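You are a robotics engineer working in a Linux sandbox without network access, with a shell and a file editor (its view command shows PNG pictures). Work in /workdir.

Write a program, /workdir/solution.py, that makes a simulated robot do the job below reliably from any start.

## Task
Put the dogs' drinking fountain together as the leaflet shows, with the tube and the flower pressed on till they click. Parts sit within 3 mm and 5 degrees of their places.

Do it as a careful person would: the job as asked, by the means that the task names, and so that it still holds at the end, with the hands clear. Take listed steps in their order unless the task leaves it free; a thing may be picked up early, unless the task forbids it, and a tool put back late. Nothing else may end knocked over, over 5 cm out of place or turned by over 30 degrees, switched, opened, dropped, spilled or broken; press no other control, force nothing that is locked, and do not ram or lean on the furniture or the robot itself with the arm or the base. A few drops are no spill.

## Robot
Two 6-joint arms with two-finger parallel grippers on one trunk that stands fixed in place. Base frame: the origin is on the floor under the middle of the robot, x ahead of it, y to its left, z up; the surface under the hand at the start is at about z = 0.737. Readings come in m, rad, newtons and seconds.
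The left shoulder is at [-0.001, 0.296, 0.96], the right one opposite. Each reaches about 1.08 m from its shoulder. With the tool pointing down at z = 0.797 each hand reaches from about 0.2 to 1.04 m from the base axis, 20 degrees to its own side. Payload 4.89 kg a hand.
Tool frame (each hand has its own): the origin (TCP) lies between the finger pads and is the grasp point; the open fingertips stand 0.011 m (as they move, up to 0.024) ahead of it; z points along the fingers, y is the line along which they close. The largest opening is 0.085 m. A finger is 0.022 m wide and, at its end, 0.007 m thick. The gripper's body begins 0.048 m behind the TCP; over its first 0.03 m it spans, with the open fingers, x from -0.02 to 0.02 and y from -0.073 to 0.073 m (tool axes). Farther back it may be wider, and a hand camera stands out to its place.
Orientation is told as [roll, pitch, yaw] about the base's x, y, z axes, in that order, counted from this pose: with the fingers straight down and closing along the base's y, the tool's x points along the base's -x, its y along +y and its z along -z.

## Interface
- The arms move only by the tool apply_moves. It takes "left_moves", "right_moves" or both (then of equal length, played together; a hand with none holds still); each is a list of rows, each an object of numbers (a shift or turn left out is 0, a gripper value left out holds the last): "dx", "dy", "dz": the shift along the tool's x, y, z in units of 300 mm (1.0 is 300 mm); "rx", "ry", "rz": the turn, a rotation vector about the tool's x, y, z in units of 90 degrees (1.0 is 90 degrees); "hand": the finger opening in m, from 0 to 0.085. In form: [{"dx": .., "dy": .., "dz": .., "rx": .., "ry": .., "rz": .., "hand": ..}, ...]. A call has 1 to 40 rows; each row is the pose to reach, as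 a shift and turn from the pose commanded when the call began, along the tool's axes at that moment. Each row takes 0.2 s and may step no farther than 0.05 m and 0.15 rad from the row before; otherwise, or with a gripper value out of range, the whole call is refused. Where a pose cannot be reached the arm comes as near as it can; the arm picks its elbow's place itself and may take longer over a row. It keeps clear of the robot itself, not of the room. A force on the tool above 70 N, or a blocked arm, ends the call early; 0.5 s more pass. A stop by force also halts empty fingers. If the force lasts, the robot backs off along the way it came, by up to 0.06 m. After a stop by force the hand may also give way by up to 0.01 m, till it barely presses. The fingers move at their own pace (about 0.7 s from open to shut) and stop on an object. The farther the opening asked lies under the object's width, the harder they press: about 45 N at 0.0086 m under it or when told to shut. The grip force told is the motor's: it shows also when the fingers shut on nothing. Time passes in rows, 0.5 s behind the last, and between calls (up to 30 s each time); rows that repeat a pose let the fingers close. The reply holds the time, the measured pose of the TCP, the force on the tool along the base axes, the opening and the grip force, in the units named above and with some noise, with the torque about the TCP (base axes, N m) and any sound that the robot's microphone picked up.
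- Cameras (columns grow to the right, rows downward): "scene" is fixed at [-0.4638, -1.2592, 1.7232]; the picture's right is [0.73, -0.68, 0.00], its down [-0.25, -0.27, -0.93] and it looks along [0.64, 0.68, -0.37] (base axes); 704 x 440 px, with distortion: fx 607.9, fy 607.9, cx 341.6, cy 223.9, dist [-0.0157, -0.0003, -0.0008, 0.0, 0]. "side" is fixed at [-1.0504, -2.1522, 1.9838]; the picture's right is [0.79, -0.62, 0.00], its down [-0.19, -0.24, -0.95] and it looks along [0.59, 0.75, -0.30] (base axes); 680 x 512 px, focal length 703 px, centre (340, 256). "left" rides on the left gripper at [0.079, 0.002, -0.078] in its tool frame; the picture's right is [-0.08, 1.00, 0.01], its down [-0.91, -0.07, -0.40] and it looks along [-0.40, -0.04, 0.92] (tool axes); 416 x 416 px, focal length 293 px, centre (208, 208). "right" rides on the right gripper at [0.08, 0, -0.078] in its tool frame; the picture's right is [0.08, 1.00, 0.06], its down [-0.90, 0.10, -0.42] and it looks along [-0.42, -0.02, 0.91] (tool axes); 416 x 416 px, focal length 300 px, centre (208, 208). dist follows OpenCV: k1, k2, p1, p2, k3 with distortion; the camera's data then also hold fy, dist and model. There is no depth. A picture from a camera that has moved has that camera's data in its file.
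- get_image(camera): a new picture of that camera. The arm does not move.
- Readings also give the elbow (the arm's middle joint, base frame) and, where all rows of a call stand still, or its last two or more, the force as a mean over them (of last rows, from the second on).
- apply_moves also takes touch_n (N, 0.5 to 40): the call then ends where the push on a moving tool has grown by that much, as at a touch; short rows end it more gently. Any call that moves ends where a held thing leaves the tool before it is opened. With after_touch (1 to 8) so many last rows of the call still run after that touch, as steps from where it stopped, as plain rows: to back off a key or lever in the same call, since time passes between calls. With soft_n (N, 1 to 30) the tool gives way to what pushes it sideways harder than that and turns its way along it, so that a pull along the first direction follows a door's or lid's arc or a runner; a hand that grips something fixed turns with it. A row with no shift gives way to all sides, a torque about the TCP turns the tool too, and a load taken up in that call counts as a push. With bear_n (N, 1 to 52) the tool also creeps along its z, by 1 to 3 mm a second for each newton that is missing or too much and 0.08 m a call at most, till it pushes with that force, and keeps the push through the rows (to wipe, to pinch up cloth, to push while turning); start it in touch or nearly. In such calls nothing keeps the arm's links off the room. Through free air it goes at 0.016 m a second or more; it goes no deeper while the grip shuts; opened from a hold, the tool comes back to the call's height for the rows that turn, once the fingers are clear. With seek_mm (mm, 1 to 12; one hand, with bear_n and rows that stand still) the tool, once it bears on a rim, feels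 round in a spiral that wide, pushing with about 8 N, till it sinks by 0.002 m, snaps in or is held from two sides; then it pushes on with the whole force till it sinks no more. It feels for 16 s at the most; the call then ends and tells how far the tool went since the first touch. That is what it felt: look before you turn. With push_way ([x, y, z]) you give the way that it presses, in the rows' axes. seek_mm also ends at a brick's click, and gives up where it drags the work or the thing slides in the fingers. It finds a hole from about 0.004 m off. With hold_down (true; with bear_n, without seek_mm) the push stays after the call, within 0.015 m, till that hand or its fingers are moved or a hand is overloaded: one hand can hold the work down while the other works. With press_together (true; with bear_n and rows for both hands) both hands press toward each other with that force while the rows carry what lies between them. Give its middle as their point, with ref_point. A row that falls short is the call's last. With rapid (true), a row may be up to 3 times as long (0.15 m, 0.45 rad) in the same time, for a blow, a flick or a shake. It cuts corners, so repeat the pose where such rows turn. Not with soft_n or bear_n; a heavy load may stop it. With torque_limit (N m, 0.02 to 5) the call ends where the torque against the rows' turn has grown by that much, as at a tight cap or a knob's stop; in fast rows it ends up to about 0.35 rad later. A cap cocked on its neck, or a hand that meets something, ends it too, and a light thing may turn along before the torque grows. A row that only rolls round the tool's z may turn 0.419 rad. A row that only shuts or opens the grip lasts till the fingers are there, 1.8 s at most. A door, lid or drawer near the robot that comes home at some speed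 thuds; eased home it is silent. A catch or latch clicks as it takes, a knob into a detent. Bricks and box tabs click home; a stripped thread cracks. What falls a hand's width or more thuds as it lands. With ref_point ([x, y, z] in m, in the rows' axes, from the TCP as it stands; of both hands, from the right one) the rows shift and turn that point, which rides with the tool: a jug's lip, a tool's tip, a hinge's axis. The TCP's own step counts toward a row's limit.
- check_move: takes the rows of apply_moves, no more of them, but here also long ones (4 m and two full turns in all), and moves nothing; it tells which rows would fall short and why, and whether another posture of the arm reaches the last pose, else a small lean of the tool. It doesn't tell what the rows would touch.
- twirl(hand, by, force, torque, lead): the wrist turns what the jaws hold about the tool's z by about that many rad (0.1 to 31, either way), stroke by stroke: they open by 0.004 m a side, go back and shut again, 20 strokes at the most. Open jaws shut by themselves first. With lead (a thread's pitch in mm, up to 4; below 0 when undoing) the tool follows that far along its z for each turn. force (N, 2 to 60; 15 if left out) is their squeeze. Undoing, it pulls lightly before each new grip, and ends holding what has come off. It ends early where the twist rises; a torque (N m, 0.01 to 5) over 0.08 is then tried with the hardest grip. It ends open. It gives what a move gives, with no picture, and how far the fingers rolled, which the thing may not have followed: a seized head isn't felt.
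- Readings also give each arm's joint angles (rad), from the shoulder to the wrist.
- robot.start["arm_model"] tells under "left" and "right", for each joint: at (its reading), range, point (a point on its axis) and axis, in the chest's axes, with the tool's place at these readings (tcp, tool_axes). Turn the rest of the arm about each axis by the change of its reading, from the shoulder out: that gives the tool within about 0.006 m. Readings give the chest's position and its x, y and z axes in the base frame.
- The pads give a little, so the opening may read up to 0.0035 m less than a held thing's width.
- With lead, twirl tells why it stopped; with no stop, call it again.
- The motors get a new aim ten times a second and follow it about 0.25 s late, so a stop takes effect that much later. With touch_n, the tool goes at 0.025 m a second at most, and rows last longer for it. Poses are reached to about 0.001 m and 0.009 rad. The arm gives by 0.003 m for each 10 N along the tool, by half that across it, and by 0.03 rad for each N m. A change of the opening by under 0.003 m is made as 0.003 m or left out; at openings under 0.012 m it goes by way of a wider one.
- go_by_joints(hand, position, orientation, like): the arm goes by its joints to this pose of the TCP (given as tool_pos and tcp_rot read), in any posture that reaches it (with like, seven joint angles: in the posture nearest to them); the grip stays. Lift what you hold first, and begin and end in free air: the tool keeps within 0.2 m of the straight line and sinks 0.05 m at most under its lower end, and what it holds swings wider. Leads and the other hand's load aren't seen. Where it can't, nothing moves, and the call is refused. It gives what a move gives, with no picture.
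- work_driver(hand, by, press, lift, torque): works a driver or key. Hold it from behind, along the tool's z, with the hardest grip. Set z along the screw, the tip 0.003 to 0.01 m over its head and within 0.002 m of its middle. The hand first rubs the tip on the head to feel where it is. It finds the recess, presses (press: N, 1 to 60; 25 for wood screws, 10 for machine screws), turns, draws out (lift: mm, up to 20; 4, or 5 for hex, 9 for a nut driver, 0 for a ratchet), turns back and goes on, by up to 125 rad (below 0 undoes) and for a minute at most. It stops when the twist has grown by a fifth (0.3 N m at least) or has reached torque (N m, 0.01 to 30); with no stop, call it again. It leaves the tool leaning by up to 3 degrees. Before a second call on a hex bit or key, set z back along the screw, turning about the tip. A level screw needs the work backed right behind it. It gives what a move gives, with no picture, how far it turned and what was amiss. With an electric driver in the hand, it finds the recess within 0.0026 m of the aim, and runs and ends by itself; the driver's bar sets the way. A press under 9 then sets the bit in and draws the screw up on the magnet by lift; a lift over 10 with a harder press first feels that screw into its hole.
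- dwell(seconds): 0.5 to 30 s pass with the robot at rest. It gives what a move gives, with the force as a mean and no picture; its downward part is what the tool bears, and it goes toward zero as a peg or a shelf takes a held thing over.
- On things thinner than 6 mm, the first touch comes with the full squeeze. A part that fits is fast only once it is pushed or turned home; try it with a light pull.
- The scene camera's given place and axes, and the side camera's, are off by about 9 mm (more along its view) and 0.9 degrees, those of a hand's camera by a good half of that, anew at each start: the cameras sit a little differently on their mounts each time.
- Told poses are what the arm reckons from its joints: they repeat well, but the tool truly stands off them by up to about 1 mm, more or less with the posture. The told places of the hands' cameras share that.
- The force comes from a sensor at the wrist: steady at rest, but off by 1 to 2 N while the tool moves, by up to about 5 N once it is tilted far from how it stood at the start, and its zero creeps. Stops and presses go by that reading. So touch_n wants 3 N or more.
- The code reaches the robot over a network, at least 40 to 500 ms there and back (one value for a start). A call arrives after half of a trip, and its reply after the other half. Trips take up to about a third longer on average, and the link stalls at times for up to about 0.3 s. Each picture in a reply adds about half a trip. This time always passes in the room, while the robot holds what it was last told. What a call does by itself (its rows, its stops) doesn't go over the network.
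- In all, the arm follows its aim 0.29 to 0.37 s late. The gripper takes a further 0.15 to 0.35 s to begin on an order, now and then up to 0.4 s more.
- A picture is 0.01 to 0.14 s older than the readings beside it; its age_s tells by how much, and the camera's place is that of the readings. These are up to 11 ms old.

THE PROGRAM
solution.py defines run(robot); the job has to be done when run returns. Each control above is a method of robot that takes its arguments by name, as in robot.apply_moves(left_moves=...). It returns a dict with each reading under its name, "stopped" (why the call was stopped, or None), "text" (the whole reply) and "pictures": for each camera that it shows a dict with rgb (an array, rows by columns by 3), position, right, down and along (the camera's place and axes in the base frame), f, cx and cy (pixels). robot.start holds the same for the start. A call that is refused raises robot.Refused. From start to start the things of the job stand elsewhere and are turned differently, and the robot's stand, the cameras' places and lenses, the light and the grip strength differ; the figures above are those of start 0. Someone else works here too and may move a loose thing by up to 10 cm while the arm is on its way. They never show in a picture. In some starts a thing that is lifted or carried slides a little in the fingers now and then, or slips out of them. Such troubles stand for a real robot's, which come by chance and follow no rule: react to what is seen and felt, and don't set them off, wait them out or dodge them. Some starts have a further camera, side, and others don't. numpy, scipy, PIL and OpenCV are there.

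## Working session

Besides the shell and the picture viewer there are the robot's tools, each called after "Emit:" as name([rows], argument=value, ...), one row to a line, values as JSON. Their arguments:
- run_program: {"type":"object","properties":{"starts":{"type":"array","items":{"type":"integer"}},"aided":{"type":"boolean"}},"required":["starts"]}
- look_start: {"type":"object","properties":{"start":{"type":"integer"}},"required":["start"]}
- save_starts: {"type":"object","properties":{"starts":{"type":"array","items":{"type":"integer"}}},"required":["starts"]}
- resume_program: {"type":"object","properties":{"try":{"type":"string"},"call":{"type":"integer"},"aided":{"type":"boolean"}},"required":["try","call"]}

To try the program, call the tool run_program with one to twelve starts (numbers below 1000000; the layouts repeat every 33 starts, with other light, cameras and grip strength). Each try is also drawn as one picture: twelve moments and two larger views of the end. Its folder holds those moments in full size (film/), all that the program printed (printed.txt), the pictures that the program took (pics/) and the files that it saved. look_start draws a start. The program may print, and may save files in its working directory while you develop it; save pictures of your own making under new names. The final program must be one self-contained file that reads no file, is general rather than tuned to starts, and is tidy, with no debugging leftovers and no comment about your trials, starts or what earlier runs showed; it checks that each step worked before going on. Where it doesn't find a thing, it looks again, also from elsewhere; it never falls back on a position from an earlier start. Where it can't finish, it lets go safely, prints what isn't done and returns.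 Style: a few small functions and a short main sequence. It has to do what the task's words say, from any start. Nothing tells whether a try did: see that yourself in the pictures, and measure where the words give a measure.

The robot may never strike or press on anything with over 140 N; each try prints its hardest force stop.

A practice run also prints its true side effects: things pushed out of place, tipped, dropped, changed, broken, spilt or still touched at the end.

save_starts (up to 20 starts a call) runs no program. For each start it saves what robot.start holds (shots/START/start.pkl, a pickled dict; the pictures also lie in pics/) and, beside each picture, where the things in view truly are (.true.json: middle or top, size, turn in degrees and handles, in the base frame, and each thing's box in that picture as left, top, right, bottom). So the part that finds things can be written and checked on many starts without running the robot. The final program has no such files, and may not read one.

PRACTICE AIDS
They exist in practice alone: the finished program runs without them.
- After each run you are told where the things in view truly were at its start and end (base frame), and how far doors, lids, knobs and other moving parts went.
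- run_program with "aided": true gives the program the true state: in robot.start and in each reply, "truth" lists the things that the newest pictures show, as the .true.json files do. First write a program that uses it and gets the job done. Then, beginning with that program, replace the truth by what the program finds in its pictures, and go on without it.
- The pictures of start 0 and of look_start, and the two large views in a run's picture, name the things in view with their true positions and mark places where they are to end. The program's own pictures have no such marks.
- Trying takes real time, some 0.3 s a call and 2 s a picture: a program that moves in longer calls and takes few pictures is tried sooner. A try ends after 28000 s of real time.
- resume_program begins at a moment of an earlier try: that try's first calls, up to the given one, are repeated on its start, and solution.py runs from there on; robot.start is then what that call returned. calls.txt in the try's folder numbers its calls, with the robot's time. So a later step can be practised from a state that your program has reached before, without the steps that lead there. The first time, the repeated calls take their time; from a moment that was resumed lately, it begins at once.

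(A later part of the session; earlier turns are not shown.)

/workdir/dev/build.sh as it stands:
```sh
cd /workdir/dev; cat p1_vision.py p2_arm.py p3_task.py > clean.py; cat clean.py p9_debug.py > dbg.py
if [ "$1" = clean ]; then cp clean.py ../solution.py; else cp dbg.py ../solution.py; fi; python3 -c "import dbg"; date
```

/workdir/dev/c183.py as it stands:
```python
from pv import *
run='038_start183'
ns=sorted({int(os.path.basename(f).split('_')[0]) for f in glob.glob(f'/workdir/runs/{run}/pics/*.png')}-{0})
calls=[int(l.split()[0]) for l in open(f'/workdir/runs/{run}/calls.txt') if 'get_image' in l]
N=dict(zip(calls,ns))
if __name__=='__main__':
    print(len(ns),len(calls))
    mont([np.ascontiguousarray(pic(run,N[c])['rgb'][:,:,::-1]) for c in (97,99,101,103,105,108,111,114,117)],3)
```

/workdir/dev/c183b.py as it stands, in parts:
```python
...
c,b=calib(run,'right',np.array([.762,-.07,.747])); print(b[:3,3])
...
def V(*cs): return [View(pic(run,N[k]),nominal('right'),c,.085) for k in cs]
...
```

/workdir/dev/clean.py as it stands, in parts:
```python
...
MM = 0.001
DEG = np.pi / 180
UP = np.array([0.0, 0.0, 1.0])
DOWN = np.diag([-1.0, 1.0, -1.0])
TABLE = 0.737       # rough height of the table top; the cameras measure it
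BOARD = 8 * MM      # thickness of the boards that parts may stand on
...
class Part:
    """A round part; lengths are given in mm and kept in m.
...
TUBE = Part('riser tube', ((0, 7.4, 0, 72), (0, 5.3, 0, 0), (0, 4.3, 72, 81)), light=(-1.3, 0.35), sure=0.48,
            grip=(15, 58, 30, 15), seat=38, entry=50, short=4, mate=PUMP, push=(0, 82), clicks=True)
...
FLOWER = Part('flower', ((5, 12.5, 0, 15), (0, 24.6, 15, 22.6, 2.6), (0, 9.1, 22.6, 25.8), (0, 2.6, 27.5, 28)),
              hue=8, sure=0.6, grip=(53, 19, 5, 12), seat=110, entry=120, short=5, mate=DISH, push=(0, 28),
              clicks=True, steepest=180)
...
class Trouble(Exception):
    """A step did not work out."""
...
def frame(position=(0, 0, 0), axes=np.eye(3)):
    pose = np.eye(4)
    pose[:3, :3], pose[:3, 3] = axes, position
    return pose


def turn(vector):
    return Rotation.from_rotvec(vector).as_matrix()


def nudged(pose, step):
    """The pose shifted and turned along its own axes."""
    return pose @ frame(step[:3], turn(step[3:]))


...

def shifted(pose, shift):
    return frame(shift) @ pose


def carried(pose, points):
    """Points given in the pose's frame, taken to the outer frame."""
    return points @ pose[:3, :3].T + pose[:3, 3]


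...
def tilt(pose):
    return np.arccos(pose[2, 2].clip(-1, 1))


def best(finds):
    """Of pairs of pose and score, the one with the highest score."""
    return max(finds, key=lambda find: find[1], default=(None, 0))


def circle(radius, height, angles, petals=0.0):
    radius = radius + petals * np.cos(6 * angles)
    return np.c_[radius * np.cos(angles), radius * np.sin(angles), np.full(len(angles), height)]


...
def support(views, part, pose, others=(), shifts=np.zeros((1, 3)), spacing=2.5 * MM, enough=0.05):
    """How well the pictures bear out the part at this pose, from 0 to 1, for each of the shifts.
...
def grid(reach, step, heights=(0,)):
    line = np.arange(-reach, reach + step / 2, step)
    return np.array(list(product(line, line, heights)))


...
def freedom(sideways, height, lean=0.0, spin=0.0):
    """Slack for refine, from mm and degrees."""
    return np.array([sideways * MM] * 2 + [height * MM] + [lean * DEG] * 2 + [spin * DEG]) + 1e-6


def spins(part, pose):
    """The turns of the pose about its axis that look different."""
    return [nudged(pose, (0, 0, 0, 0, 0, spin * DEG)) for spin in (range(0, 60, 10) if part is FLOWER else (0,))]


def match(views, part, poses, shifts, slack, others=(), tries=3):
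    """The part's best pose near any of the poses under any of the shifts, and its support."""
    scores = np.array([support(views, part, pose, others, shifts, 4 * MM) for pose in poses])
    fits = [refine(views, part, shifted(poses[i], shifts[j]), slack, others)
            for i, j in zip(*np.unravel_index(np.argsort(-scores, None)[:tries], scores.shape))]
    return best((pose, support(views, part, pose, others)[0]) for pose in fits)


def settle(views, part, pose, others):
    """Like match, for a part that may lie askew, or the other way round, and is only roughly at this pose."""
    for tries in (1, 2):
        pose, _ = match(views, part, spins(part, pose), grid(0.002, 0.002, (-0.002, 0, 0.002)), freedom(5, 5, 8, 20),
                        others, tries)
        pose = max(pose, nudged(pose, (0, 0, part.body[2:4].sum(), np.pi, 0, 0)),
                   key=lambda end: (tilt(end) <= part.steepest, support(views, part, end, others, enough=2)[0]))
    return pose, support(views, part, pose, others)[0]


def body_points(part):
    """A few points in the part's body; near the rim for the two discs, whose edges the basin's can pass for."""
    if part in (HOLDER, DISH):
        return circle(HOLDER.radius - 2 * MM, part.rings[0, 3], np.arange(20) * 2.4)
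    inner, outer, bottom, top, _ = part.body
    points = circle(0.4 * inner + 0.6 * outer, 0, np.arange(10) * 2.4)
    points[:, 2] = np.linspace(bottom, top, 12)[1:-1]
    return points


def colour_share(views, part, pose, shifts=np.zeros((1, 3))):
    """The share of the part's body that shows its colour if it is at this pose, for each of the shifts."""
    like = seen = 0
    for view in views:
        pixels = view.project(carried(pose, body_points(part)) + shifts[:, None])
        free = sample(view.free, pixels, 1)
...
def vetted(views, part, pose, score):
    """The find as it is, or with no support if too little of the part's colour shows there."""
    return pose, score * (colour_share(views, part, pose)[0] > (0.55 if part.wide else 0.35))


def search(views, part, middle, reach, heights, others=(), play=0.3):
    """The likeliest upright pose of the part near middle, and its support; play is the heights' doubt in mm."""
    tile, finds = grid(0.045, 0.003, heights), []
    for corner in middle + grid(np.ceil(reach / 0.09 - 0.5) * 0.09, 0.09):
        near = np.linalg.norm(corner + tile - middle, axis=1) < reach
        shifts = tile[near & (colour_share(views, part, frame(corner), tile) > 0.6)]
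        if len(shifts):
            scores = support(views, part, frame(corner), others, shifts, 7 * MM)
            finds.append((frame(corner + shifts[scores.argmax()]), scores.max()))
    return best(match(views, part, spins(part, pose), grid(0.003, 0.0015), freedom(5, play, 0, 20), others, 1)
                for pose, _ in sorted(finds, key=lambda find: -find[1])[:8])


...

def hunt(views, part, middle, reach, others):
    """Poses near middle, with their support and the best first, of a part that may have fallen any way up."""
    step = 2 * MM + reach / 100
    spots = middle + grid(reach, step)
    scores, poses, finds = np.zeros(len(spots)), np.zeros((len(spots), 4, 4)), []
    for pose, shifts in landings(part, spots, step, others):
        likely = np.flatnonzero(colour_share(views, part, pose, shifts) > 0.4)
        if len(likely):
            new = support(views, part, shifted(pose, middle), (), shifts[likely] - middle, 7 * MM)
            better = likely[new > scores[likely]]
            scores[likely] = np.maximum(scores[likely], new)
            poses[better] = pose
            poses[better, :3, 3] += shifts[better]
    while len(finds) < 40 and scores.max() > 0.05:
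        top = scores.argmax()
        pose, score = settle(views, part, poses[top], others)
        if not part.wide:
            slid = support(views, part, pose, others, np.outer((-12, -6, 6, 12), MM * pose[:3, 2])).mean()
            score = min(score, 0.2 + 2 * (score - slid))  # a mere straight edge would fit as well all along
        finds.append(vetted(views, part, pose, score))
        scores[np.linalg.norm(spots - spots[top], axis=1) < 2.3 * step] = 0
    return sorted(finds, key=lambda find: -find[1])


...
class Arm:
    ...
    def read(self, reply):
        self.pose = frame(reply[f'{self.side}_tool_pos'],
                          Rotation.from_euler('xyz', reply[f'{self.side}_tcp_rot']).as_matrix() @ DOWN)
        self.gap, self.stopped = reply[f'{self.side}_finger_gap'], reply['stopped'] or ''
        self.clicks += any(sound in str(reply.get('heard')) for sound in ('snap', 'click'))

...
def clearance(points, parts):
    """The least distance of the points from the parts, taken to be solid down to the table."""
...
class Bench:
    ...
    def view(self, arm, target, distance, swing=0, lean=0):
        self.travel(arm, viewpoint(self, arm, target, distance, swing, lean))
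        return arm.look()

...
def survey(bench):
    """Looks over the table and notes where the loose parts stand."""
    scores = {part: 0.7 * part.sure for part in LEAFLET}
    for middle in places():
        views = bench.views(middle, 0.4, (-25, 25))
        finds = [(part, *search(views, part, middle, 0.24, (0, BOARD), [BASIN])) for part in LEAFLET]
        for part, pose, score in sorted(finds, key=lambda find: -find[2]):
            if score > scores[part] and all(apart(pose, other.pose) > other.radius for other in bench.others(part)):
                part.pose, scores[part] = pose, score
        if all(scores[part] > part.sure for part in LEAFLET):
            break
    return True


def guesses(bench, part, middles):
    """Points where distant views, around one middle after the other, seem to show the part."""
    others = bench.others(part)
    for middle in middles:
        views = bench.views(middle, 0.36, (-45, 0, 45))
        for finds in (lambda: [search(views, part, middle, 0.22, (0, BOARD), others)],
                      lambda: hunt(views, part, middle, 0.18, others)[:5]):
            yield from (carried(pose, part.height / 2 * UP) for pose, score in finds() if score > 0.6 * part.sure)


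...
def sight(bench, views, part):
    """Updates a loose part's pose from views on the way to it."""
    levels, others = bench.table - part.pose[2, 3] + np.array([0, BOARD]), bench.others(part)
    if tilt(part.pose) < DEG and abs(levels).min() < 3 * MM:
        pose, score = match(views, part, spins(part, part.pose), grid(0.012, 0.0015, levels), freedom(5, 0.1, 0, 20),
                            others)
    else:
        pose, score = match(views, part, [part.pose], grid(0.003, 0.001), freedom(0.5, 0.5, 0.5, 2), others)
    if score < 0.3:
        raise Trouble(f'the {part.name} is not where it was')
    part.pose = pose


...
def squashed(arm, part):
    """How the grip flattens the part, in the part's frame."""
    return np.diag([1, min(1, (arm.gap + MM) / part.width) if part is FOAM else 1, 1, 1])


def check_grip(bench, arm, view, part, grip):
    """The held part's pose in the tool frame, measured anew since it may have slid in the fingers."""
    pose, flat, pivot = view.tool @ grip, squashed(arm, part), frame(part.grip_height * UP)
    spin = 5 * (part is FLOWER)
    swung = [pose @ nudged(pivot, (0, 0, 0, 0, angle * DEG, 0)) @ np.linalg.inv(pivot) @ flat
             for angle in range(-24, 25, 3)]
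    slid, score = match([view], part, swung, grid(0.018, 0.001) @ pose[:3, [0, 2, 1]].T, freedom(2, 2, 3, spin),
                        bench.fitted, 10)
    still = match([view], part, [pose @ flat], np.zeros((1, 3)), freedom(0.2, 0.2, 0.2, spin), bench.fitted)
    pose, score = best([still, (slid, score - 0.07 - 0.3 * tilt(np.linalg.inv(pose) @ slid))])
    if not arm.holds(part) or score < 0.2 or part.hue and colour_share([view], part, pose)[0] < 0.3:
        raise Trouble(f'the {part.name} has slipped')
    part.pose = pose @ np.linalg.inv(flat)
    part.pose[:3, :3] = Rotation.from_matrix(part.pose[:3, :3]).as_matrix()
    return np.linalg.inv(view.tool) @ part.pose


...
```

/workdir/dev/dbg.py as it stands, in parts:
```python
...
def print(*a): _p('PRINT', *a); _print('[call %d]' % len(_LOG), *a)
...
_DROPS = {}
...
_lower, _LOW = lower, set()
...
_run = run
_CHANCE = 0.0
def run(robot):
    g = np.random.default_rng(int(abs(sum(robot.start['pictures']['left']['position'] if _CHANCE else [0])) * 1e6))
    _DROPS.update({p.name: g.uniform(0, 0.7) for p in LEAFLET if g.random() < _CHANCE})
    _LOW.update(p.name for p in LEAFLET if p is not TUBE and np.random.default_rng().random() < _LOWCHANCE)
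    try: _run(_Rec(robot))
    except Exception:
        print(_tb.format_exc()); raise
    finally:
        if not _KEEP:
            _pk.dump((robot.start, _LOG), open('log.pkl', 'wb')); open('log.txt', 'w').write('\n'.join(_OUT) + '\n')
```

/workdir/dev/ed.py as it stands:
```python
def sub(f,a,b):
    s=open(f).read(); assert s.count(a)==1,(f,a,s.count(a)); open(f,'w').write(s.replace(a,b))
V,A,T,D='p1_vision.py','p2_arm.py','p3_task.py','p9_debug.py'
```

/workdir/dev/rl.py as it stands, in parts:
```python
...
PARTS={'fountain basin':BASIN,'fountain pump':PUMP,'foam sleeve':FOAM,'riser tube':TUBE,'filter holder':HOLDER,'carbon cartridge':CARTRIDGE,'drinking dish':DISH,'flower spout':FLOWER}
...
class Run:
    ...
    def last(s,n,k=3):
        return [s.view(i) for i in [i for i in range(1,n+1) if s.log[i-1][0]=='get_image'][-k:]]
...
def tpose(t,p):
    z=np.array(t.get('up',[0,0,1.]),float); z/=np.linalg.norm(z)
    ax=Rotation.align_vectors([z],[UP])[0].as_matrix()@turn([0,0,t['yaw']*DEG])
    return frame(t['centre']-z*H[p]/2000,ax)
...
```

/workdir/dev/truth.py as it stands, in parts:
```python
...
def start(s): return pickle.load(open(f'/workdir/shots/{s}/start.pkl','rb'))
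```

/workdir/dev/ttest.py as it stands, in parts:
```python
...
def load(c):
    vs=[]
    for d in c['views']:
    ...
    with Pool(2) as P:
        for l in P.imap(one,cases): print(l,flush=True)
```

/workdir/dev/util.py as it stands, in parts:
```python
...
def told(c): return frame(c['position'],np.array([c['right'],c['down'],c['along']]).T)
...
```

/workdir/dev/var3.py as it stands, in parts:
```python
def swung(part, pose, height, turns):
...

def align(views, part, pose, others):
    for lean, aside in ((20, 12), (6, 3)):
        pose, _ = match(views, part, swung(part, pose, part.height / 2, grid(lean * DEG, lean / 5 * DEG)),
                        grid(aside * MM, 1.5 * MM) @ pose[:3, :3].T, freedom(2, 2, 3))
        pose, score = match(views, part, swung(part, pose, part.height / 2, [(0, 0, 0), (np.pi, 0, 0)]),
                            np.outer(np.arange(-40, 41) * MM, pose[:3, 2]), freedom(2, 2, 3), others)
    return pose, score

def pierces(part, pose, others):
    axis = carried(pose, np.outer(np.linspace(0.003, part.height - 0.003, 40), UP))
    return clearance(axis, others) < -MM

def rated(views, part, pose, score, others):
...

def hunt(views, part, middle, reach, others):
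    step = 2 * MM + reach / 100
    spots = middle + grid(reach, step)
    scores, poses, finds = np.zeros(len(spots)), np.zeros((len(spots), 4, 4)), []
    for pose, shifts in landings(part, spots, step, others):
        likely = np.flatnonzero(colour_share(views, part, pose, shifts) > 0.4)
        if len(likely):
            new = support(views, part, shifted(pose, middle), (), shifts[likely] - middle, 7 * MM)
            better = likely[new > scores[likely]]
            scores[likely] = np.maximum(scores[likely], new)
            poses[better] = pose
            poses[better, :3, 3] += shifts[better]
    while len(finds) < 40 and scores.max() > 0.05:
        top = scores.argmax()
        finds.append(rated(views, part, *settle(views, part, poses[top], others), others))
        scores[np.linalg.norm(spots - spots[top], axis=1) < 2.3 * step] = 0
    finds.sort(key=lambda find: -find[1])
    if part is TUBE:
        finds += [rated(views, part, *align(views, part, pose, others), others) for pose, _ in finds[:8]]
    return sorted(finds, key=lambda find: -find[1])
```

View /workdir/dev/m.png

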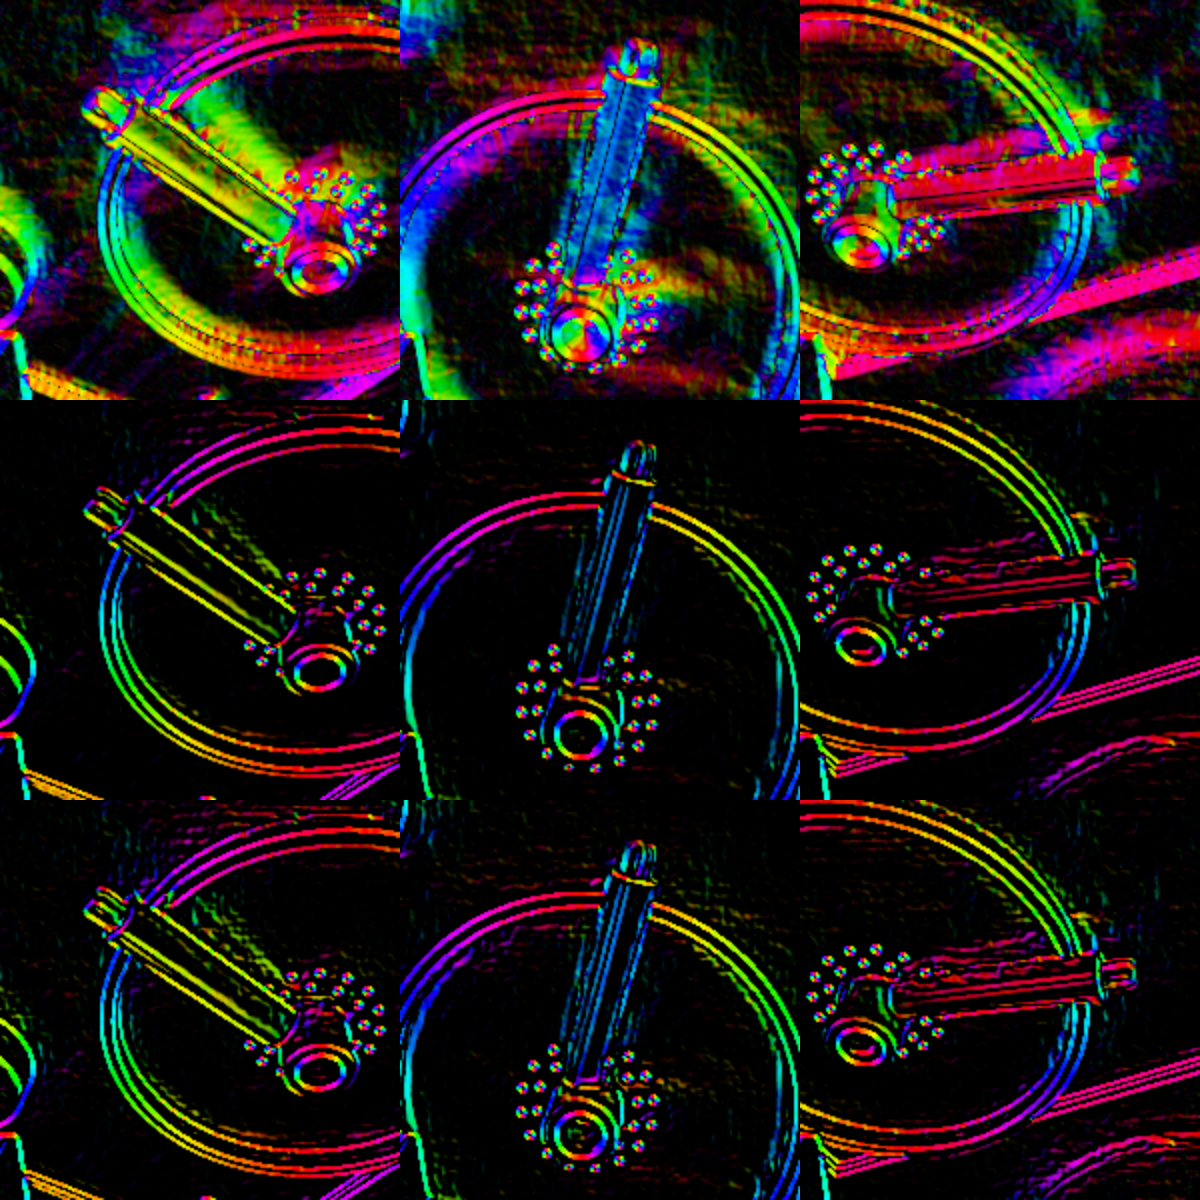

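```bash
cd /workdir/dev; python - <<'EOF'
s=open('var3.py').read()
a=s.index('def align'); b=s.index('def pierces')
s=s[:a]+'''SPIGOT = Part('spigot', ((0, 7.4, 72, 72), (0, 4.3, 72, 81)))
def align(views, part, pose, others):
    pose, _ = match(views, SPIGOT, [pose], grid(0.027, 0.0015, np.arange(-0.021, 0.022, 0.0015)), freedom(2, 2))
    pose, _ = match(views, part, swung(part, pose, 0.075, grid(24 * DEG, 2 * DEG)), np.zeros((1, 3)), freedom(1, 1, 1))
    return settle(views, part, pose, others)

'''+s[b:]
s=s.replace("finds += [rated(views, part, *align(views, part, pose, others), others) for pose, _ in finds[:8]]","finds += [rated(views, part, *align(views, part, end, others), others) for pose, _ in finds[:3] for end in swung(part, pose, part.height / 2, ((0, 0, 0), (np.pi, 0, 0)))]")
open('var4.py','w').write(s)
EOF
sed -i 's/P.imap(one,cases)/P.imap(one,[c for c in cases if re.search(sys.argv[2] if len(sys.argv)>2 else "",c["name"])])/' ttest.py
export OMP_NUM_THREADS=1; time python ttest.py var4.py '^183|start35|start55@17|start63@129'
```

```text
multiprocessing.pool.RemoteTraceback: 
"""
Traceback (most recent call last):
  File "/workdir/dev/ttest.py", line 16, in one
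    F=clean.hunt(vs,TUBE,under,.03,others); p,s=best(F)
  File "<string>", line 40, in hunt
  File "<string>", line 7, in align
  File "/workdir/dev/clean.py", line 330, in match
    scores = np.array([support(views, part, pose, others, shifts, 4 * MM) for pose in poses])
                       ~~~~~~~^^^^^^^^^^^^^^^^^^^^^^^^^^^^^^^^^^^^^^^^^^^
  File "/workdir/dev/clean.py", line 283, in support
    total = total + view.agreement(carried(pose, points) + shifts[:, None], normals)
                    ~~~~~~~~~~~~~~^^^^^^^^^^^^^^^^^^^^^^^^^^^^^^^^^^^^^^^^^^^^^^^^^^
  File "/workdir/dev/clean.py", line 243, in agreement
    free = sample(self.free, pixels)
  File "/workdir/dev/clean.py", line 182, in sample
    values = cv2.remap(image, maps, None, cv2.INTER_LINEAR, borderValue=border)
cv2.error: OpenCV(4.12.0) /io/opencv/modules/imgproc/src/imgwarp.cpp:1713: error: (-215:Assertion failed) dst.cols < SHRT_MAX && dst.rows < SHRT_MAX && src.cols < SHRT_MAX && src.rows < SHRT_MAX in function 'remap'

"""

The above exception was the direct cause of the following exception:

Traceback (most recent call last):
  File "/workdir/dev/ttest.py", line 24, in <module>
    for l in P.imap(one,[c for c in cases if re.search(sys.argv[2] if len(sys.argv)>2 else "",c["name"])]): print(l,flush=True)
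             ~~~~~~^^^^^^^^^^^^^^^^^^^^^^^^^^^^^^^^^^^^^^^^^^^^^^^^^^^^^^^^^^^^^^^^^^^^^^^^^^^^^^^^^^^^^^^
cv2.error: OpenCV(4.12.0) /io/opencv/modules/imgproc/src/imgwarp.cpp:1713: error: (-215:Assertion failed) dst.cols < SHRT_MAX && dst.rows < SHRT_MAX && src.cols < SHRT_MAX && src.rows < SHRT_MAX in function 'remap'


real	0m7.896s
user	0m14.598s
sys	0m0.456s
```

```bash
cd /workdir/dev; sed -i 's/grid(0.027, 0.0015, np.arange(-0.021, 0.022, 0.0015))/grid(0.027, 0.0018, np.arange(-0.02, 0.025, 0.0018))/' var4.py
export OMP_NUM_THREADS=1; time python ttest.py var4.py '^183|start35|start55@17|start63@129'
```

```text
021_start35@113    f tilt  90 | best 0.33 err  98.8 tilt   78 right 0.00 wrong 0.33 n_right 0 14s 
021_start35@122    f tilt  90 | best 0.31 err 210.4 tilt   55 right 0.00 wrong 0.31 n_right 0 14s 
021_start35@137    f tilt  90 | best 0.25 err 232.6 tilt   60 right 0.00 wrong 0.25 n_right 0 15s 
021_start35@275    T tilt  90 | best 0.58 err   1.0 tilt   90 right 0.58 wrong 0.26 n_right 2 13s 
021_start35@494    T tilt  90 | best 0.58 err   1.0 tilt   90 right 0.58 wrong 0.29 n_right 1 59s 
021_start35@730    T tilt  90 | best 0.26 err   7.4 tilt   75 right 0.00 wrong 0.26 n_right 0 59s MISS
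023_start55@175    T tilt  90 | best 0.49 err   1.5 tilt   90 right 0.49 wrong 0.39 n_right 2 15s 
023_start63@129    T tilt  90 | best 0.53 err   1.5 tilt   93 right 0.53 wrong 0.35 n_right 3 15s 
183@123            T tilt  81 | best 0.49 err   0.1 tilt   81 right 0.49 wrong 0.32 n_right 1 17s 
183@242            T tilt  81 | best 0.30 err  15.7 tilt   90 right 0.22 wrong 0.30 n_right 2 17s MISS
183@357            T tilt  81 | best 0.36 err  15.6 tilt   89 right 0.27 wrong 0.36 n_right 1 17s MISS
183@540            T tilt  81 | best 0.31 err  16.3 tilt   91 right 0.00 wrong 0.31 n_right 0 17s MISS
real	2m17.774s
user	2m58.857s
sys	0m1.407s
```

```bash
cd /workdir/dev; python - <<'EOF'
s=open('var3.py').read()
s='''
import copy
def crisp(v,s=2.0,k=.7):
    dx, dy = (0.7 * cv2.Scharr(np.sqrt(v.image + 3), -1, i, 1 - i) for i in (1, 0))
    m=np.sqrt((dx*dx+dy*dy).sum(2)); r=np.maximum(0,m-cv2.GaussianBlur(m,(0,0),s))
    r=cv2.dilate(r,cv2.getStructuringElement(cv2.MORPH_CROSS,(3,3)))
    w=copy.copy(v); w.edges=v.edges*(r*r/(r*r+(k*v.noise)**2))[...,None]
    return w
'''+s.replace("    step = 2 * MM + reach / 100\n","    step = 2 * MM + reach / 100\n    views=[crisp(v) for v in views]\n")
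open('var5.py','w').write(s)
EOF
export OMP_NUM_THREADS=1; time python ttest.py var5.py '^183|start35|start55@1[67]|start63@129|start38@1[34]'
```

```text
020_start38@135    f tilt  87 | best 0.30 err 278.6 tilt   52 right 0.00 wrong 0.30 n_right 0 17s 
020_start38@144    T tilt  87 | best 0.64 err   1.1 tilt   87 right 0.64 wrong 0.39 n_right 9 17s 
021_start35@113    f tilt  90 | best 0.31 err 112.7 tilt   89 right 0.00 wrong 0.31 n_right 0 17s 
021_start35@122    f tilt  90 | best 0.33 err 226.1 tilt  125 right 0.00 wrong 0.33 n_right 0 18s 
021_start35@137    f tilt  90 | best 0.26 err 239.0 tilt   67 right 0.00 wrong 0.26 n_right 0 18s 
021_start35@275    T tilt  90 | best 0.54 err   0.9 tilt   90 right 0.54 wrong 0.26 n_right 4 16s 
021_start35@494    T tilt  90 | best 0.32 err  10.7 tilt   82 right 0.00 wrong 0.32 n_right 0 16s MISS
021_start35@730    T tilt  90 | best 0.52 err   1.1 tilt   90 right 0.52 wrong 0.24 n_right 3 16s 
023_start55@166    f tilt  90 | best 0.27 err 214.2 tilt   77 right 0.00 wrong 0.27 n_right 0 17s 
023_start55@175    T tilt  90 | best 0.41 err  10.1 tilt   89 right 0.41 wrong 0.41 n_right 3 15s MISS
023_start63@129    T tilt  90 | best 0.42 err   0.8 tilt   91 right 0.42 wrong 0.27 n_right 4 15s 
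183@123            T tilt  81 | best 0.35 err  10.0 tilt   99 right 0.20 wrong 0.35 n_right 1 17s MISS
183@242            T tilt  81 | best 0.33 err  10.4 tilt   97 right 0.30 wrong 0.33 n_right 3 17s MISS
183@357            T tilt  81 | best 0.32 err  10.2 tilt   99 right 0.24 wrong 0.32 n_right 1 17s MISS
183@540            T tilt  81 | best 0.44 err   0.2 tilt   81 right 0.44 wrong 0.32 n_right 5 17s 
real	2m13.764s
user	4m7.526s
sys	0m0.478s
```

```bash
cd /workdir/dev; python - <<'EOF'
for a_,b_ in (('var3.py','var6.py'),('var5.py','var7.py')):
    s=open(a_).read()
    a=s.index('def align'); b=s.index('def pierces')
    s=s[:a]+'''def align(views, part, pose, others):
    for lean, aside in ((20, 12), (7.5, 4.5)):
        pose, _ = match(views, part, swung(part, pose, part.height / 2, grid(lean * DEG, lean / 5 * DEG)),
                        grid(aside * MM, 1.5 * MM) @ pose[:3, :3].T, freedom(2, 2, 3))
        pose, _ = match(views, part, swung(part, pose, part.height / 2, [(0, 0, 0), (np.pi, 0, 0)]),
                            np.outer(np.arange(-40, 41) * MM, pose[:3, 2]), freedom(2, 2, 3))
    return settle(views, part, pose, others)

'''+s[b:]
    open(b_,'w').write(s)
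EOF
export OMP_NUM_THREADS=1; for v in 6 7; do python ttest.py var$v.py '^183|start35|start55@1[67]|start63@129|start38@1[34]'; echo; done
```

```text
020_start38@135    f tilt  87 | best 0.31 err 285.5 tilt   76 right 0.00 wrong 0.31 n_right 0 20s 
020_start38@144    T tilt  87 | best 0.67 err   1.1 tilt   87 right 0.67 wrong 0.44 n_right 7 20s 
021_start35@113    f tilt  90 | best 0.38 err 101.8 tilt   82 right 0.00 wrong 0.38 n_right 0 19s 
021_start35@122    f tilt  90 | best 0.32 err 221.9 tilt   54 right 0.00 wrong 0.32 n_right 0 19s 
021_start35@137    f tilt  90 | best 0.27 err 247.1 tilt  136 right 0.00 wrong 0.27 n_right 0 20s 
021_start35@275    T tilt  90 | best 0.58 err   1.0 tilt   90 right 0.58 wrong 0.28 n_right 3 17s 
021_start35@494    T tilt  90 | best 0.59 err   1.1 tilt   90 right 0.59 wrong 0.29 n_right 2 17s 
021_start35@730    T tilt  90 | best 0.55 err   1.0 tilt   90 right 0.55 wrong 0.29 n_right 1 17s 
023_start55@166    f tilt  90 | best 0.28 err 236.4 tilt   44 right 0.00 wrong 0.28 n_right 0 16s 
023_start55@175    T tilt  90 | best 0.49 err   1.5 tilt   90 right 0.49 wrong 0.40 n_right 6 15s 
023_start63@129    T tilt  90 | best 0.53 err   1.5 tilt   93 right 0.53 wrong 0.38 n_right 4 15s 
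183@123            T tilt  81 | best 0.43 err   1.4 tilt   85 right 0.43 wrong 0.32 n_right 2 16s 
183@242            T tilt  81 | best 0.47 err   0.3 tilt   81 right 0.47 wrong 0.30 n_right 3 17s 
183@357            T tilt  81 | best 0.36 err  17.1 tilt   93 right 0.27 wrong 0.36 n_right 1 17s MISS
183@540            T tilt  81 | best 0.47 err   0.2 tilt   81 right 0.47 wrong 0.31 n_right 1 18s 

020_start38@135    f tilt  87 | best 0.30 err 280.0 tilt   76 right 0.00 wrong 0.30 n_right 0 18s 
020_start38@144    T tilt  87 | best 0.64 err   1.1 tilt   87 right 0.64 wrong 0.39 n_right 9 18s 
021_start35@113    f tilt  90 | best 0.31 err 112.7 tilt   89 right 0.00 wrong 0.31 n_right 0 17s 
021_start35@122    f tilt  90 | best 0.32 err 225.7 tilt  125 right 0.00 wrong 0.32 n_right 0 17s 
021_start35@137    f tilt  90 | best 0.27 err 237.8 tilt   64 right 0.00 wrong 0.27 n_right 0 16s 
021_start35@275    T tilt  90 | best 0.54 err   1.0 tilt   90 right 0.54 wrong 0.26 n_right 3 14s 
021_start35@494    T tilt  90 | best 0.54 err   0.7 tilt   91 right 0.54 wrong 0.25 n_right 1 15s 
021_start35@730    T tilt  90 | best 0.52 err   1.1 tilt   90 right 0.52 wrong 0.24 n_right 5 15s 
023_start55@166    f tilt  90 | best 0.22 err 239.7 tilt   46 right 0.00 wrong 0.22 n_right 0 16s 
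023_start55@175    T tilt  90 | best 0.40 err   1.5 tilt   90 right 0.40 wrong 0.32 n_right 6 15s 
023_start63@129    T tilt  90 | best 0.43 err   1.0 tilt   92 right 0.43 wrong 0.28 n_right 4 15s 
183@123            T tilt  81 | best 0.44 err   0.1 tilt   81 right 0.44 wrong 0.35 n_right 6 16s 
183@242            T tilt  81 | best 0.44 err   0.3 tilt   81 right 0.44 wrong 0.28 n_right 6 18s 
183@357            T tilt  81 | best 0.43 err   0.3 tilt   80 right 0.43 wrong 0.30 n_right 5 18s 
183@540            T tilt  81 | best 0.44 err   0.3 tilt   81 right 0.44 wrong 0.22 n_right 6 18s 
```

```bash
cd /workdir/dev; grep -n "settle" p?_*.py | cut -c1-140; python - <<'EOF'
from ed import *
sub(V,'''def shifted(pose, shift):
''','''def swung(pose, height, turns):
    """The pose turned by each of the rotation vectors about the point at this height on its axis."""
    return [pose @ frame(height * UP, turn(vector)) @ frame(-height * UP) for vector in turns]


def shifted(pose, shift):
''')
s=open(V).read(); a=s.index('def settle'); b=s.index('def body_points'); open(V,'w').write(s[:a]+s[b:])
sub(V,'''def hunt(views''','''def settle(views, part, pose, others):
    """Like match, for a part that may lie askew, or the other way round, and is only roughly at this pose."""
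    for tries in (1, 2):
        pose, _ = match(views, part, spins(part, pose), grid(0.002, 0.002, (-0.002, 0, 0.002)), freedom(5, 5, 8, 20),
                        others, tries)
        pose = max(swung(pose, part.body[2:4].mean(), BOTH_WAYS),
                   key=lambda end: (tilt(end) <= part.steepest, support(views, part, end, others, enough=2)[0]))
    score, *slid = support(views, part, pose, others, np.outer((0, -12, -6, 6, 12), MM * pose[:3, 2]))
    if not part.wide:
        score = min(score, 0.2 + 2 * (score - np.mean(slid)))  # a mere straight edge would fit as well all along
    if part is TUBE and clearance(carried(pose, np.outer(range(12, 79), MM * UP)), others) < -MM:
        score *= 0.7  # it would run through another part
    return vetted(views, part, pose, score)


def realign(views, pose):
    """The tube's pose after a wide search across and along it, since its shading can pass for its edges."""
    for lean, aside in ((20 * DEG, 12 * MM), (7.5 * DEG, 4.5 * MM)):
        for turns, shifts in ((grid(lean, lean / 5), grid(aside, 1.5 * MM)),
                              (BOTH_WAYS, np.outer(range(-40, 41), MM * UP))):
            pose, _ = match(views, TUBE, swung(pose, TUBE.height / 2, turns), shifts @ pose[:3, :3].T, freedom(2, 2, 3))
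    return pose


def hunt(views''')
sub(V,'''        pose, score = settle(views, part, poses[top], others)
        if not part.wide:
            slid = support(views, part, pose, others, np.outer((-12, -6, 6, 12), MM * pose[:3, 2])).mean()
            score = min(score, 0.2 + 2 * (score - slid))  # a mere straight edge would fit as well all along
        finds.append(vetted(views, part, pose, score))
        scores[np.linalg.norm(spots - spots[top], axis=1) < 2.3 * step] = 0
    return sorted(finds, key=lambda find: -find[1])
''','''        finds.append(settle(views, part, poses[top], others))
        scores[np.linalg.norm(spots - spots[top], axis=1) < 2.3 * step] = 0
    if part is TUBE:
        finds = [best([find, settle(views, part, realign(views, find[0]), others)]) for find in ranked(finds)[:10]]
    return ranked(finds)
''')
sub(V,'''def circle(radius''','''def ranked(finds):
    return sorted(finds, key=lambda find: -find[-1])


def circle(radius''')
sub(V,"for pose, _ in sorted(finds, key=lambda find: -find[1])[:8])","for pose, _ in ranked(finds)[:8])")
sub(T,"in sorted(finds, key=lambda find: -find[2]):","in ranked(finds):")
sub(V,'''TABLE = 0.737 ''','''BOTH_WAYS = ((0, 0, 0), (np.pi, 0, 0))
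TABLE = 0.737 ''')
sub(T,'''    pose, flat, pivot = view.tool @ grip, squashed(arm, part), frame(part.grip_height * UP)
    spin = 5 * (part is FLOWER)
    swung = [pose @ nudged(pivot, (0, 0, 0, 0, angle * DEG, 0)) @ np.linalg.inv(pivot) @ flat
             for angle in range(-24, 25, 3)]
    slid, score = match([view], part, swung, grid''','''    pose, flat, spin = view.tool @ grip, squashed(arm, part), 5 * (part is FLOWER)
    poses = swung(pose, part.grip_height, np.outer(range(-24, 25, 3), (0, DEG, 0))) @ flat
    slid, score = match([view], part, poses, grid''')
EOF
cat p1_vision.py p2_arm.py p3_task.py > clean.py; awk 'length>120' clean.py; export OMP_NUM_THREADS=1; time python ttest.py > t8.txt; cat t8.txt
```

```text
p1_vision.py:336:def settle(views, part, pose, others):
p1_vision.py:423:        pose, score = settle(views, part, poses[top], others)
p9_debug.py:59:        if not who.startswith(('search', 'match', 'hunt', 'settle')):
p9_debug.py:71:_wrap('settle', lambda r, v, p, *a: '%s %.2f %s' % (p.name, r[1], _show(p, r[0])))
020_start21@106    T tilt   0 | best 0.60 err   1.3 tilt    0 right 0.60 wrong 0.30 n_right 3 20s 
020_start38@135    f tilt  87 | best 0.31 err 285.5 tilt   76 right 0.00 wrong 0.31 n_right 0 20s 
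020_start38@144    T tilt  87 | best 0.67 err   1.1 tilt   87 right 0.67 wrong 0.44 n_right 4 22s 
020_start38@169    T tilt  87 | best 0.68 err   1.2 tilt   87 right 0.68 wrong 0.52 n_right 4 22s 
020_start38@194    T tilt  87 | best 0.69 err   1.2 tilt   87 right 0.69 wrong 0.41 n_right 3 22s 
020_start49@138    T tilt  90 | best 0.55 err   0.7 tilt   90 right 0.55 wrong 0.37 n_right 4 21s 
020_start49@165    T tilt  90 | best 0.61 err   0.4 tilt   90 right 0.61 wrong 0.35 n_right 6 20s 
021_start21@108    T tilt   0 | best 0.59 err   1.5 tilt    0 right 0.59 wrong 0.31 n_right 2 20s 
021_start35@113    f tilt  90 | best 0.38 err 101.8 tilt   82 right 0.00 wrong 0.38 n_right 0 20s 
021_start35@122    f tilt  90 | best 0.32 err 221.9 tilt   54 right 0.00 wrong 0.32 n_right 0 20s 
021_start35@137    f tilt  90 | best 0.27 err 232.5 tilt   32 right 0.00 wrong 0.27 n_right 0 20s 
021_start35@275    T tilt  90 | best 0.58 err   0.9 tilt   90 right 0.58 wrong 0.28 n_right 3 18s 
021_start35@494    T tilt  90 | best 0.59 err   1.1 tilt   90 right 0.59 wrong 0.29 n_right 2 18s 
021_start35@730    T tilt  90 | best 0.56 err   1.1 tilt   90 right 0.56 wrong 0.29 n_right 3 18s 
021_start38@194    f tilt  89 | best 0.34 err 275.5 tilt   97 right 0.00 wrong 0.34 n_right 0 20s 
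021_start38@203    T tilt  89 | best 0.68 err   1.0 tilt   90 right 0.68 wrong 0.37 n_right 6 20s 
021_start38@236    T tilt  90 | best 0.58 err   1.1 tilt   90 right 0.58 wrong 0.51 n_right 6 21s 
022_start46@115    T tilt   0 | best 0.60 err   2.1 tilt    0 right 0.60 wrong 0.29 n_right 6 19s 
023_start55@112    f tilt  90 | best 0.33 err 220.7 tilt  143 right 0.00 wrong 0.33 n_right 0 20s 
023_start55@121    T tilt  90 | best 0.50 err   1.7 tilt   90 right 0.50 wrong 0.40 n_right 5 19s 
023_start55@139    f tilt  90 | best 0.25 err 260.3 tilt  106 right 0.00 wrong 0.25 n_right 0 19s 
023_start55@148    T tilt  90 | best 0.49 err   1.3 tilt   90 right 0.49 wrong 0.42 n_right 4 18s 
023_start55@166    f tilt  90 | best 0.28 err 236.4 tilt   44 right 0.00 wrong 0.28 n_right 0 19s 
023_start55@175    T tilt  90 | best 0.49 err   1.5 tilt   90 right 0.49 wrong 0.40 n_right 4 17s 
023_start58@254    T tilt  90 | best 0.62 err   1.1 tilt   90 right 0.62 wrong 0.00 n_right 10 20s 
023_start60@111    T tilt  90 | best 0.57 err   2.1 tilt   90 right 0.57 wrong 0.39 n_right 6 20s 
023_start63@111    f tilt  90 | best 0.32 err 216.4 tilt   49 right 0.00 wrong 0.32 n_right 0 19s 
023_start63@120    f tilt  90 | best 0.31 err 253.7 tilt   89 right 0.00 wrong 0.31 n_right 0 20s 
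023_start63@129    T tilt  90 | best 0.53 err   1.5 tilt   93 right 0.53 wrong 0.38 n_right 3 18s 
023_start63@147    f tilt  90 | best 0.26 err 233.7 tilt  137 right 0.00 wrong 0.26 n_right 0 20s 
023_start63@238    T tilt  90 | best 0.58 err   0.6 tilt   92 right 0.58 wrong 0.39 n_right 4 19s 
023_start63@383    T tilt  90 | best 0.58 err   1.8 tilt   94 right 0.58 wrong 0.38 n_right 3 18s 
025_start116@115   T tilt   0 | best 0.57 err   1.1 tilt    0 right 0.57 wrong 0.34 n_right 4 21s 
025_start117@175   T tilt   0 | best 0.59 err   1.0 tilt    1 right 0.59 wrong 0.23 n_right 7 20s 
025_start118@114   T tilt   0 | best 0.65 err   1.2 tilt    0 right 0.65 wrong 0.26 n_right 6 20s 
025_start119@146   T tilt   0 | best 0.63 err   1.4 tilt    0 right 0.63 wrong 0.27 n_right 5 20s 
025_start122@171   T tilt   0 | best 0.52 err   0.9 tilt    1 right 0.52 wrong 0.32 n_right 5 18s 
025_start123@141   T tilt  90 | best 0.61 err   0.9 tilt   90 right 0.61 wrong 0.47 n_right 2 19s 
183@123            T tilt  81 | best 0.43 err   1.4 tilt   85 right 0.43 wrong 0.34 n_right 2 19s 
183@242            T tilt  81 | best 0.47 err   0.3 tilt   81 right 0.47 wrong 0.30 n_right 1 21s 
183@357            T tilt  81 | best 0.48 err   0.3 tilt   80 right 0.48 wrong 0.36 n_right 2 20s 
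183@540            T tilt  81 | best 0.47 err   0.2 tilt   81 right 0.47 wrong 0.31 n_right 1 20s 
real	6m56.629s
user	13m41.257s
sys	0m0.779s
```

```bash
cd /workdir/dev; cat > tset2.py <<'EOF'
from rl import *
cases=[]
def aimpoint(vs):
    A=sum(np.eye(3)-np.outer(v.told[:3,2],v.told[:3,2]) for v in vs); b=sum((np.eye(3)-np.outer(v.told[:3,2],v.told[:3,2]))@v.told[:3,3] for v in vs)
    return np.linalg.solve(A,b)
def raw(v): 
    d=dict(v.__dict__); d.pop('likeness'); d.pop('truth',None); return d
for name in '020_start38 020_start49 021_start35 021_start38 023_start55 023_start58 023_start60 023_start63 025_start123'.split():
    r=Run(name); ns=[int(re.match(r'\s+@(\d+)',l)[1]) for l in r.txt if 'search guesses riser' in l]
    nt=0
    for n in ns:
        T={}
        for _,_,x in [(0,0,r.start)]+r.log[:n]:
            if x.get('pictures'): T.update({PARTS[t['name']]:t for t in x.get('truth') or [] if t['name'] in PARTS})
        vs=r.last(n); g=aimpoint(vs); tr=T[TUBE]; true=abs(g[:2]-tr['centre'][:2]).max()<.18
        if true and nt<2:
            nt+=1
            cases.append(dict(name=f'{name}@{n}',views=[raw(v) for v in vs],g=g,true=true,centre=np.array(tr['centre']),tilt=tr['tilt'],others={p.name:tpose(t,p) for p,t in T.items() if p is not TUBE}))
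import c183b as c
vs=c.V(99,101,103); cases.append(dict(name='183@99',views=[raw(v) for v in vs],g=aimpoint(vs),true=True,centre=np.array([.751,-.2794,.773]),tilt=81,others={p.name:p.pose for p in c.others}))
pickle.dump(cases,open('tset2.pkl','wb')); print(len(cases))
for k in (327,519):
    v=c.V(k); print(k,match(v,TUBE,[c.tp],grid(0.003,0.001),freedom(.5,.5,.5,2),c.others)[1],support(v,TUBE,c.tp,c.others))
EOF
cat > ttest2.py <<'EOF'
from ttest import *
import good038 as old
cases=pickle.load(open('tset2.pkl','rb'))
def two(c):
    vs,others,under=load(c); out=f"{c['name']:18s}"
    for M in (old,clean):
        t=time.time(); F=M.hunt(vs,M.TUBE,under,.18,others)
        out+=' | '+' '.join('%.2f/%-3.0f'%(s,np.linalg.norm(carried(p,.041*UP)-c['centre'])*1000) for p,s in F[:5])+' %.0fs'%(time.time()-t)
    return out
with Pool(2) as P:
    for l in P.imap(two,cases): print(l,flush=True)
EOF
export OMP_NUM_THREADS=1; python tset2.py; time python ttest2.py
```

```text
[ 0.76 -0.07  0.75]
16
327 0.35446094818859974 [0.32]
519 0.2948646785661529 [0.29]
020_start38@127    | 0.46/4   0.44/5   0.39/16  0.36/13  0.35/256 47s | 0.62/1   0.61/1   0.41/16  0.36/102 0.36/12  57s
020_start38@161    | 0.60/1   0.59/2   0.41/6   0.38/14  0.36/18  47s | 0.60/1   0.60/1   0.59/1   0.42/14  0.40/199 58s
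020_start49@130    | 0.58/2   0.35/195 0.34/264 0.34/206 0.34/207 37s | 0.58/2   0.41/270 0.41/9   0.37/194 0.36/28  48s
020_start49@157    | 0.52/1   0.47/9   0.35/24  0.32/27  0.32/237 39s | 0.52/1   0.52/1   0.37/19  0.36/32  0.32/23  51s
021_start35@105    | 0.44/100 0.29/178 0.29/220 0.29/265 0.29/44  39s | 0.44/100 0.31/278 0.31/278 0.29/178 0.29/220 51s
021_start35@129    | 0.41/101 0.32/220 0.32/251 0.27/210 0.27/164 39s | 0.44/101 0.40/191 0.39/216 0.32/205 0.32/251 50s
021_start38@186    | 0.41/12  0.41/15  0.40/25  0.38/23  0.36/7   44s | 0.58/1   0.58/1   0.41/15  0.40/25  0.38/103 56s
021_start38@228    | 0.62/1   0.61/1   0.50/3   0.42/236 0.39/284 41s | 0.62/1   0.61/1   0.61/1   0.49/2   0.48/2   53s
023_start55@104    | 0.39/79  0.37/14  0.34/80  0.32/156 0.32/211 38s | 0.51/2   0.42/91  0.41/156 0.40/156 0.40/89  48s
023_start55@131    | 0.51/4   0.36/184 0.36/156 0.34/77  0.32/191 37s | 0.52/2   0.48/158 0.47/160 0.43/14  0.41/87  48s
023_start58@246    | 0.61/2   0.61/1   0.36/17  0.32/16  0.31/20  41s | 0.61/2   0.61/1   0.41/17  0.37/169 0.37/169 53s
023_start60@103    | 0.55/2   0.55/2   0.41/11  0.35/179 0.33/21  36s | 0.55/2   0.55/2   0.55/2   0.35/179 0.33/180 49s
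Still running in the background as job /tmp/bash_jobs.1000/3a37feca5d7c (pid 13149).
```

```bash
sleep 200; cat /tmp/bash_jobs.1000/3a37feca5d7c/stdout | tail -4; cd /workdir/dev; python - <<'EOF'
from ed import *
sub(T,'''    if tilt(part.pose) < DEG and abs(levels).min() < 3 * MM:
''','''    standing = tilt(part.pose) < DEG and abs(levels).min() < 3 * MM
    if standing:
''')
sub(T,'''    if score < 0.3:
        raise Trouble(f'the {part.name} is not where it was')''','''    if score < (0.3 if standing else 0.24):
        raise Trouble(f'the {part.name} is not where it was')''')
sub(D,"('search', 'match', 'hunt', 'settle')","('search', 'match', 'hunt', 'settle', 'realign')")
EOF
sh build.sh clean; sed -n 88,100p ../runs/038_start183/calls.txt | cut -c1-200
```

```text
023_start63@103    | 0.37/131 0.36/36  0.33/33  0.32/233 0.30/159 41s | 0.50/174 0.42/139 0.40/139 0.36/36  0.34/28  53s
023_start63@139    | 0.37/132 0.34/228 0.30/37  0.30/141 0.30/180 41s | 0.49/182 0.49/137 0.48/180 0.48/136 0.38/32  53s
025_start123@133   | 0.61/1   0.61/1   0.36/20  0.33/10  0.32/26  41s | 0.61/1   0.61/1   0.61/1   0.61/1   0.38/19  55s
183@99             | 0.38/137 0.34/142 0.33/114 0.33/21  0.33/217 44s | 0.38/137 0.35/112 0.34/142 0.34/208 0.33/21  55s
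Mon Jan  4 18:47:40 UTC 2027
88 159.4 s get_image
89 161.2 s apply_moves
90 162.8 s apply_moves
91 162.9 s get_image
92 165.0 s apply_moves
93 167.2 s apply_moves
94 168.6 s apply_moves
95 169.8 s apply_moves
96 172.7 s apply_moves
97 172.8 s get_image
98 176.0 s apply_moves
99 176.1 s get_image
100 178.9 s apply_moves
```

```bash
cd /workdir/dev; python - <<'EOF'
from ed import *
sub(T,"0.18, others)[:5]","0.18, others)[:8]")
sub(D,"""    _LOW.update(""","""    if _TUBEDROP and np.abs(np.array(robot.start['right_tool_pos']) - _SKIP).max() > .001: _DROPS['riser tube'] = np.random.default_rng().uniform(0.05, 0.75)
    _LOW.update(""")
import json,glob
sub(D,"_CHANCE = 0.0\ndef","_CHANCE = 0.0\n_TUBEDROP, _SKIP = False, (0, 0, 0)\ndef")
EOF
sh build.sh; ls ../runs/038_start183 ../runs/038_start183/pics | head -20; cat ../runs/038_start183/pics/000_right.json
```

```text
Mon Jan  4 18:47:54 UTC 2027
../runs/038_start183:
calls.txt
film
film.png
pics
printed.txt
solution.py

../runs/038_start183/pics:
000_left.json
000_left.png
000_right.json
000_right.png
000_scene.json
000_scene.png
000_side.json
000_side.png
002_right.json
002_right.png
006_right.json
{"position": [0.5566, -0.4178, 1.1407], "right": [-0.0165, 0.9976, -0.0674], "down": [0.93, 0.04, 0.3654], "along": [0.3672, -0.0566, -0.9285], "f": 255.7, "cx": 208.0, "cy": 208.0, "age_s": 0.076}
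```

Emit:
resume_program(try="038_start183", call=96, aided=true)

```text
start 183: the program ran to its end; ended at 1248 s after 384 calls; force stops 0; side effects: none; picture: runs/039_start183/film.png
truly, at the start (base frame, m): fountain basin middle [0.762, -0.07, 0.787], turned -77.0 degrees; fountain pump middle [0.731, 0.193, 0.777], turned 80.0 degrees; foam sleeve middle [0.792, 0.271, 0.767], turned -33.0 degrees; filter holder middle [0.805, -0.287, 0.769], turned 8.0 degrees; carbon cartridge middle [0.693, -0.38, 0.764], turned -169.0 degrees; drinking dish middle [0.869, 0.171, 0.771], turned 54.0 degrees; riser tube middle [0.818, -0.435, 0.796], turned -17.0 degrees; flower spout middle [0.56, -0.29, 0.761], turned 175.0 degrees; spout parts board middle [0.763, -0.326, 0.756], turned -93.0 degrees
truly, at the end (base frame, m): fountain basin middle [0.762, -0.07, 0.787], turned -77.0 degrees; fountain pump middle [0.763, -0.07, 0.775], turned 50.0 degrees; foam sleeve middle [0.762, -0.07, 0.774], turned -45.0 degrees; filter holder middle [0.762, -0.07, 0.808], turned -18.0 degrees; carbon cartridge middle [0.761, -0.069, 0.807], turned -139.0 degrees; drinking dish middle [0.762, -0.069, 0.836], turned 29.0 degrees; riser tube middle [0.763, -0.07, 0.826], turned 46.0 degrees; flower spout middle [0.763, -0.07, 0.872], turned 150.0 degrees
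[call 285] Trouble: stopped in row 6 (right hand): the held thing left the tool; the commanded pose is now the measured one
[call 384] The fountain is complete.
```

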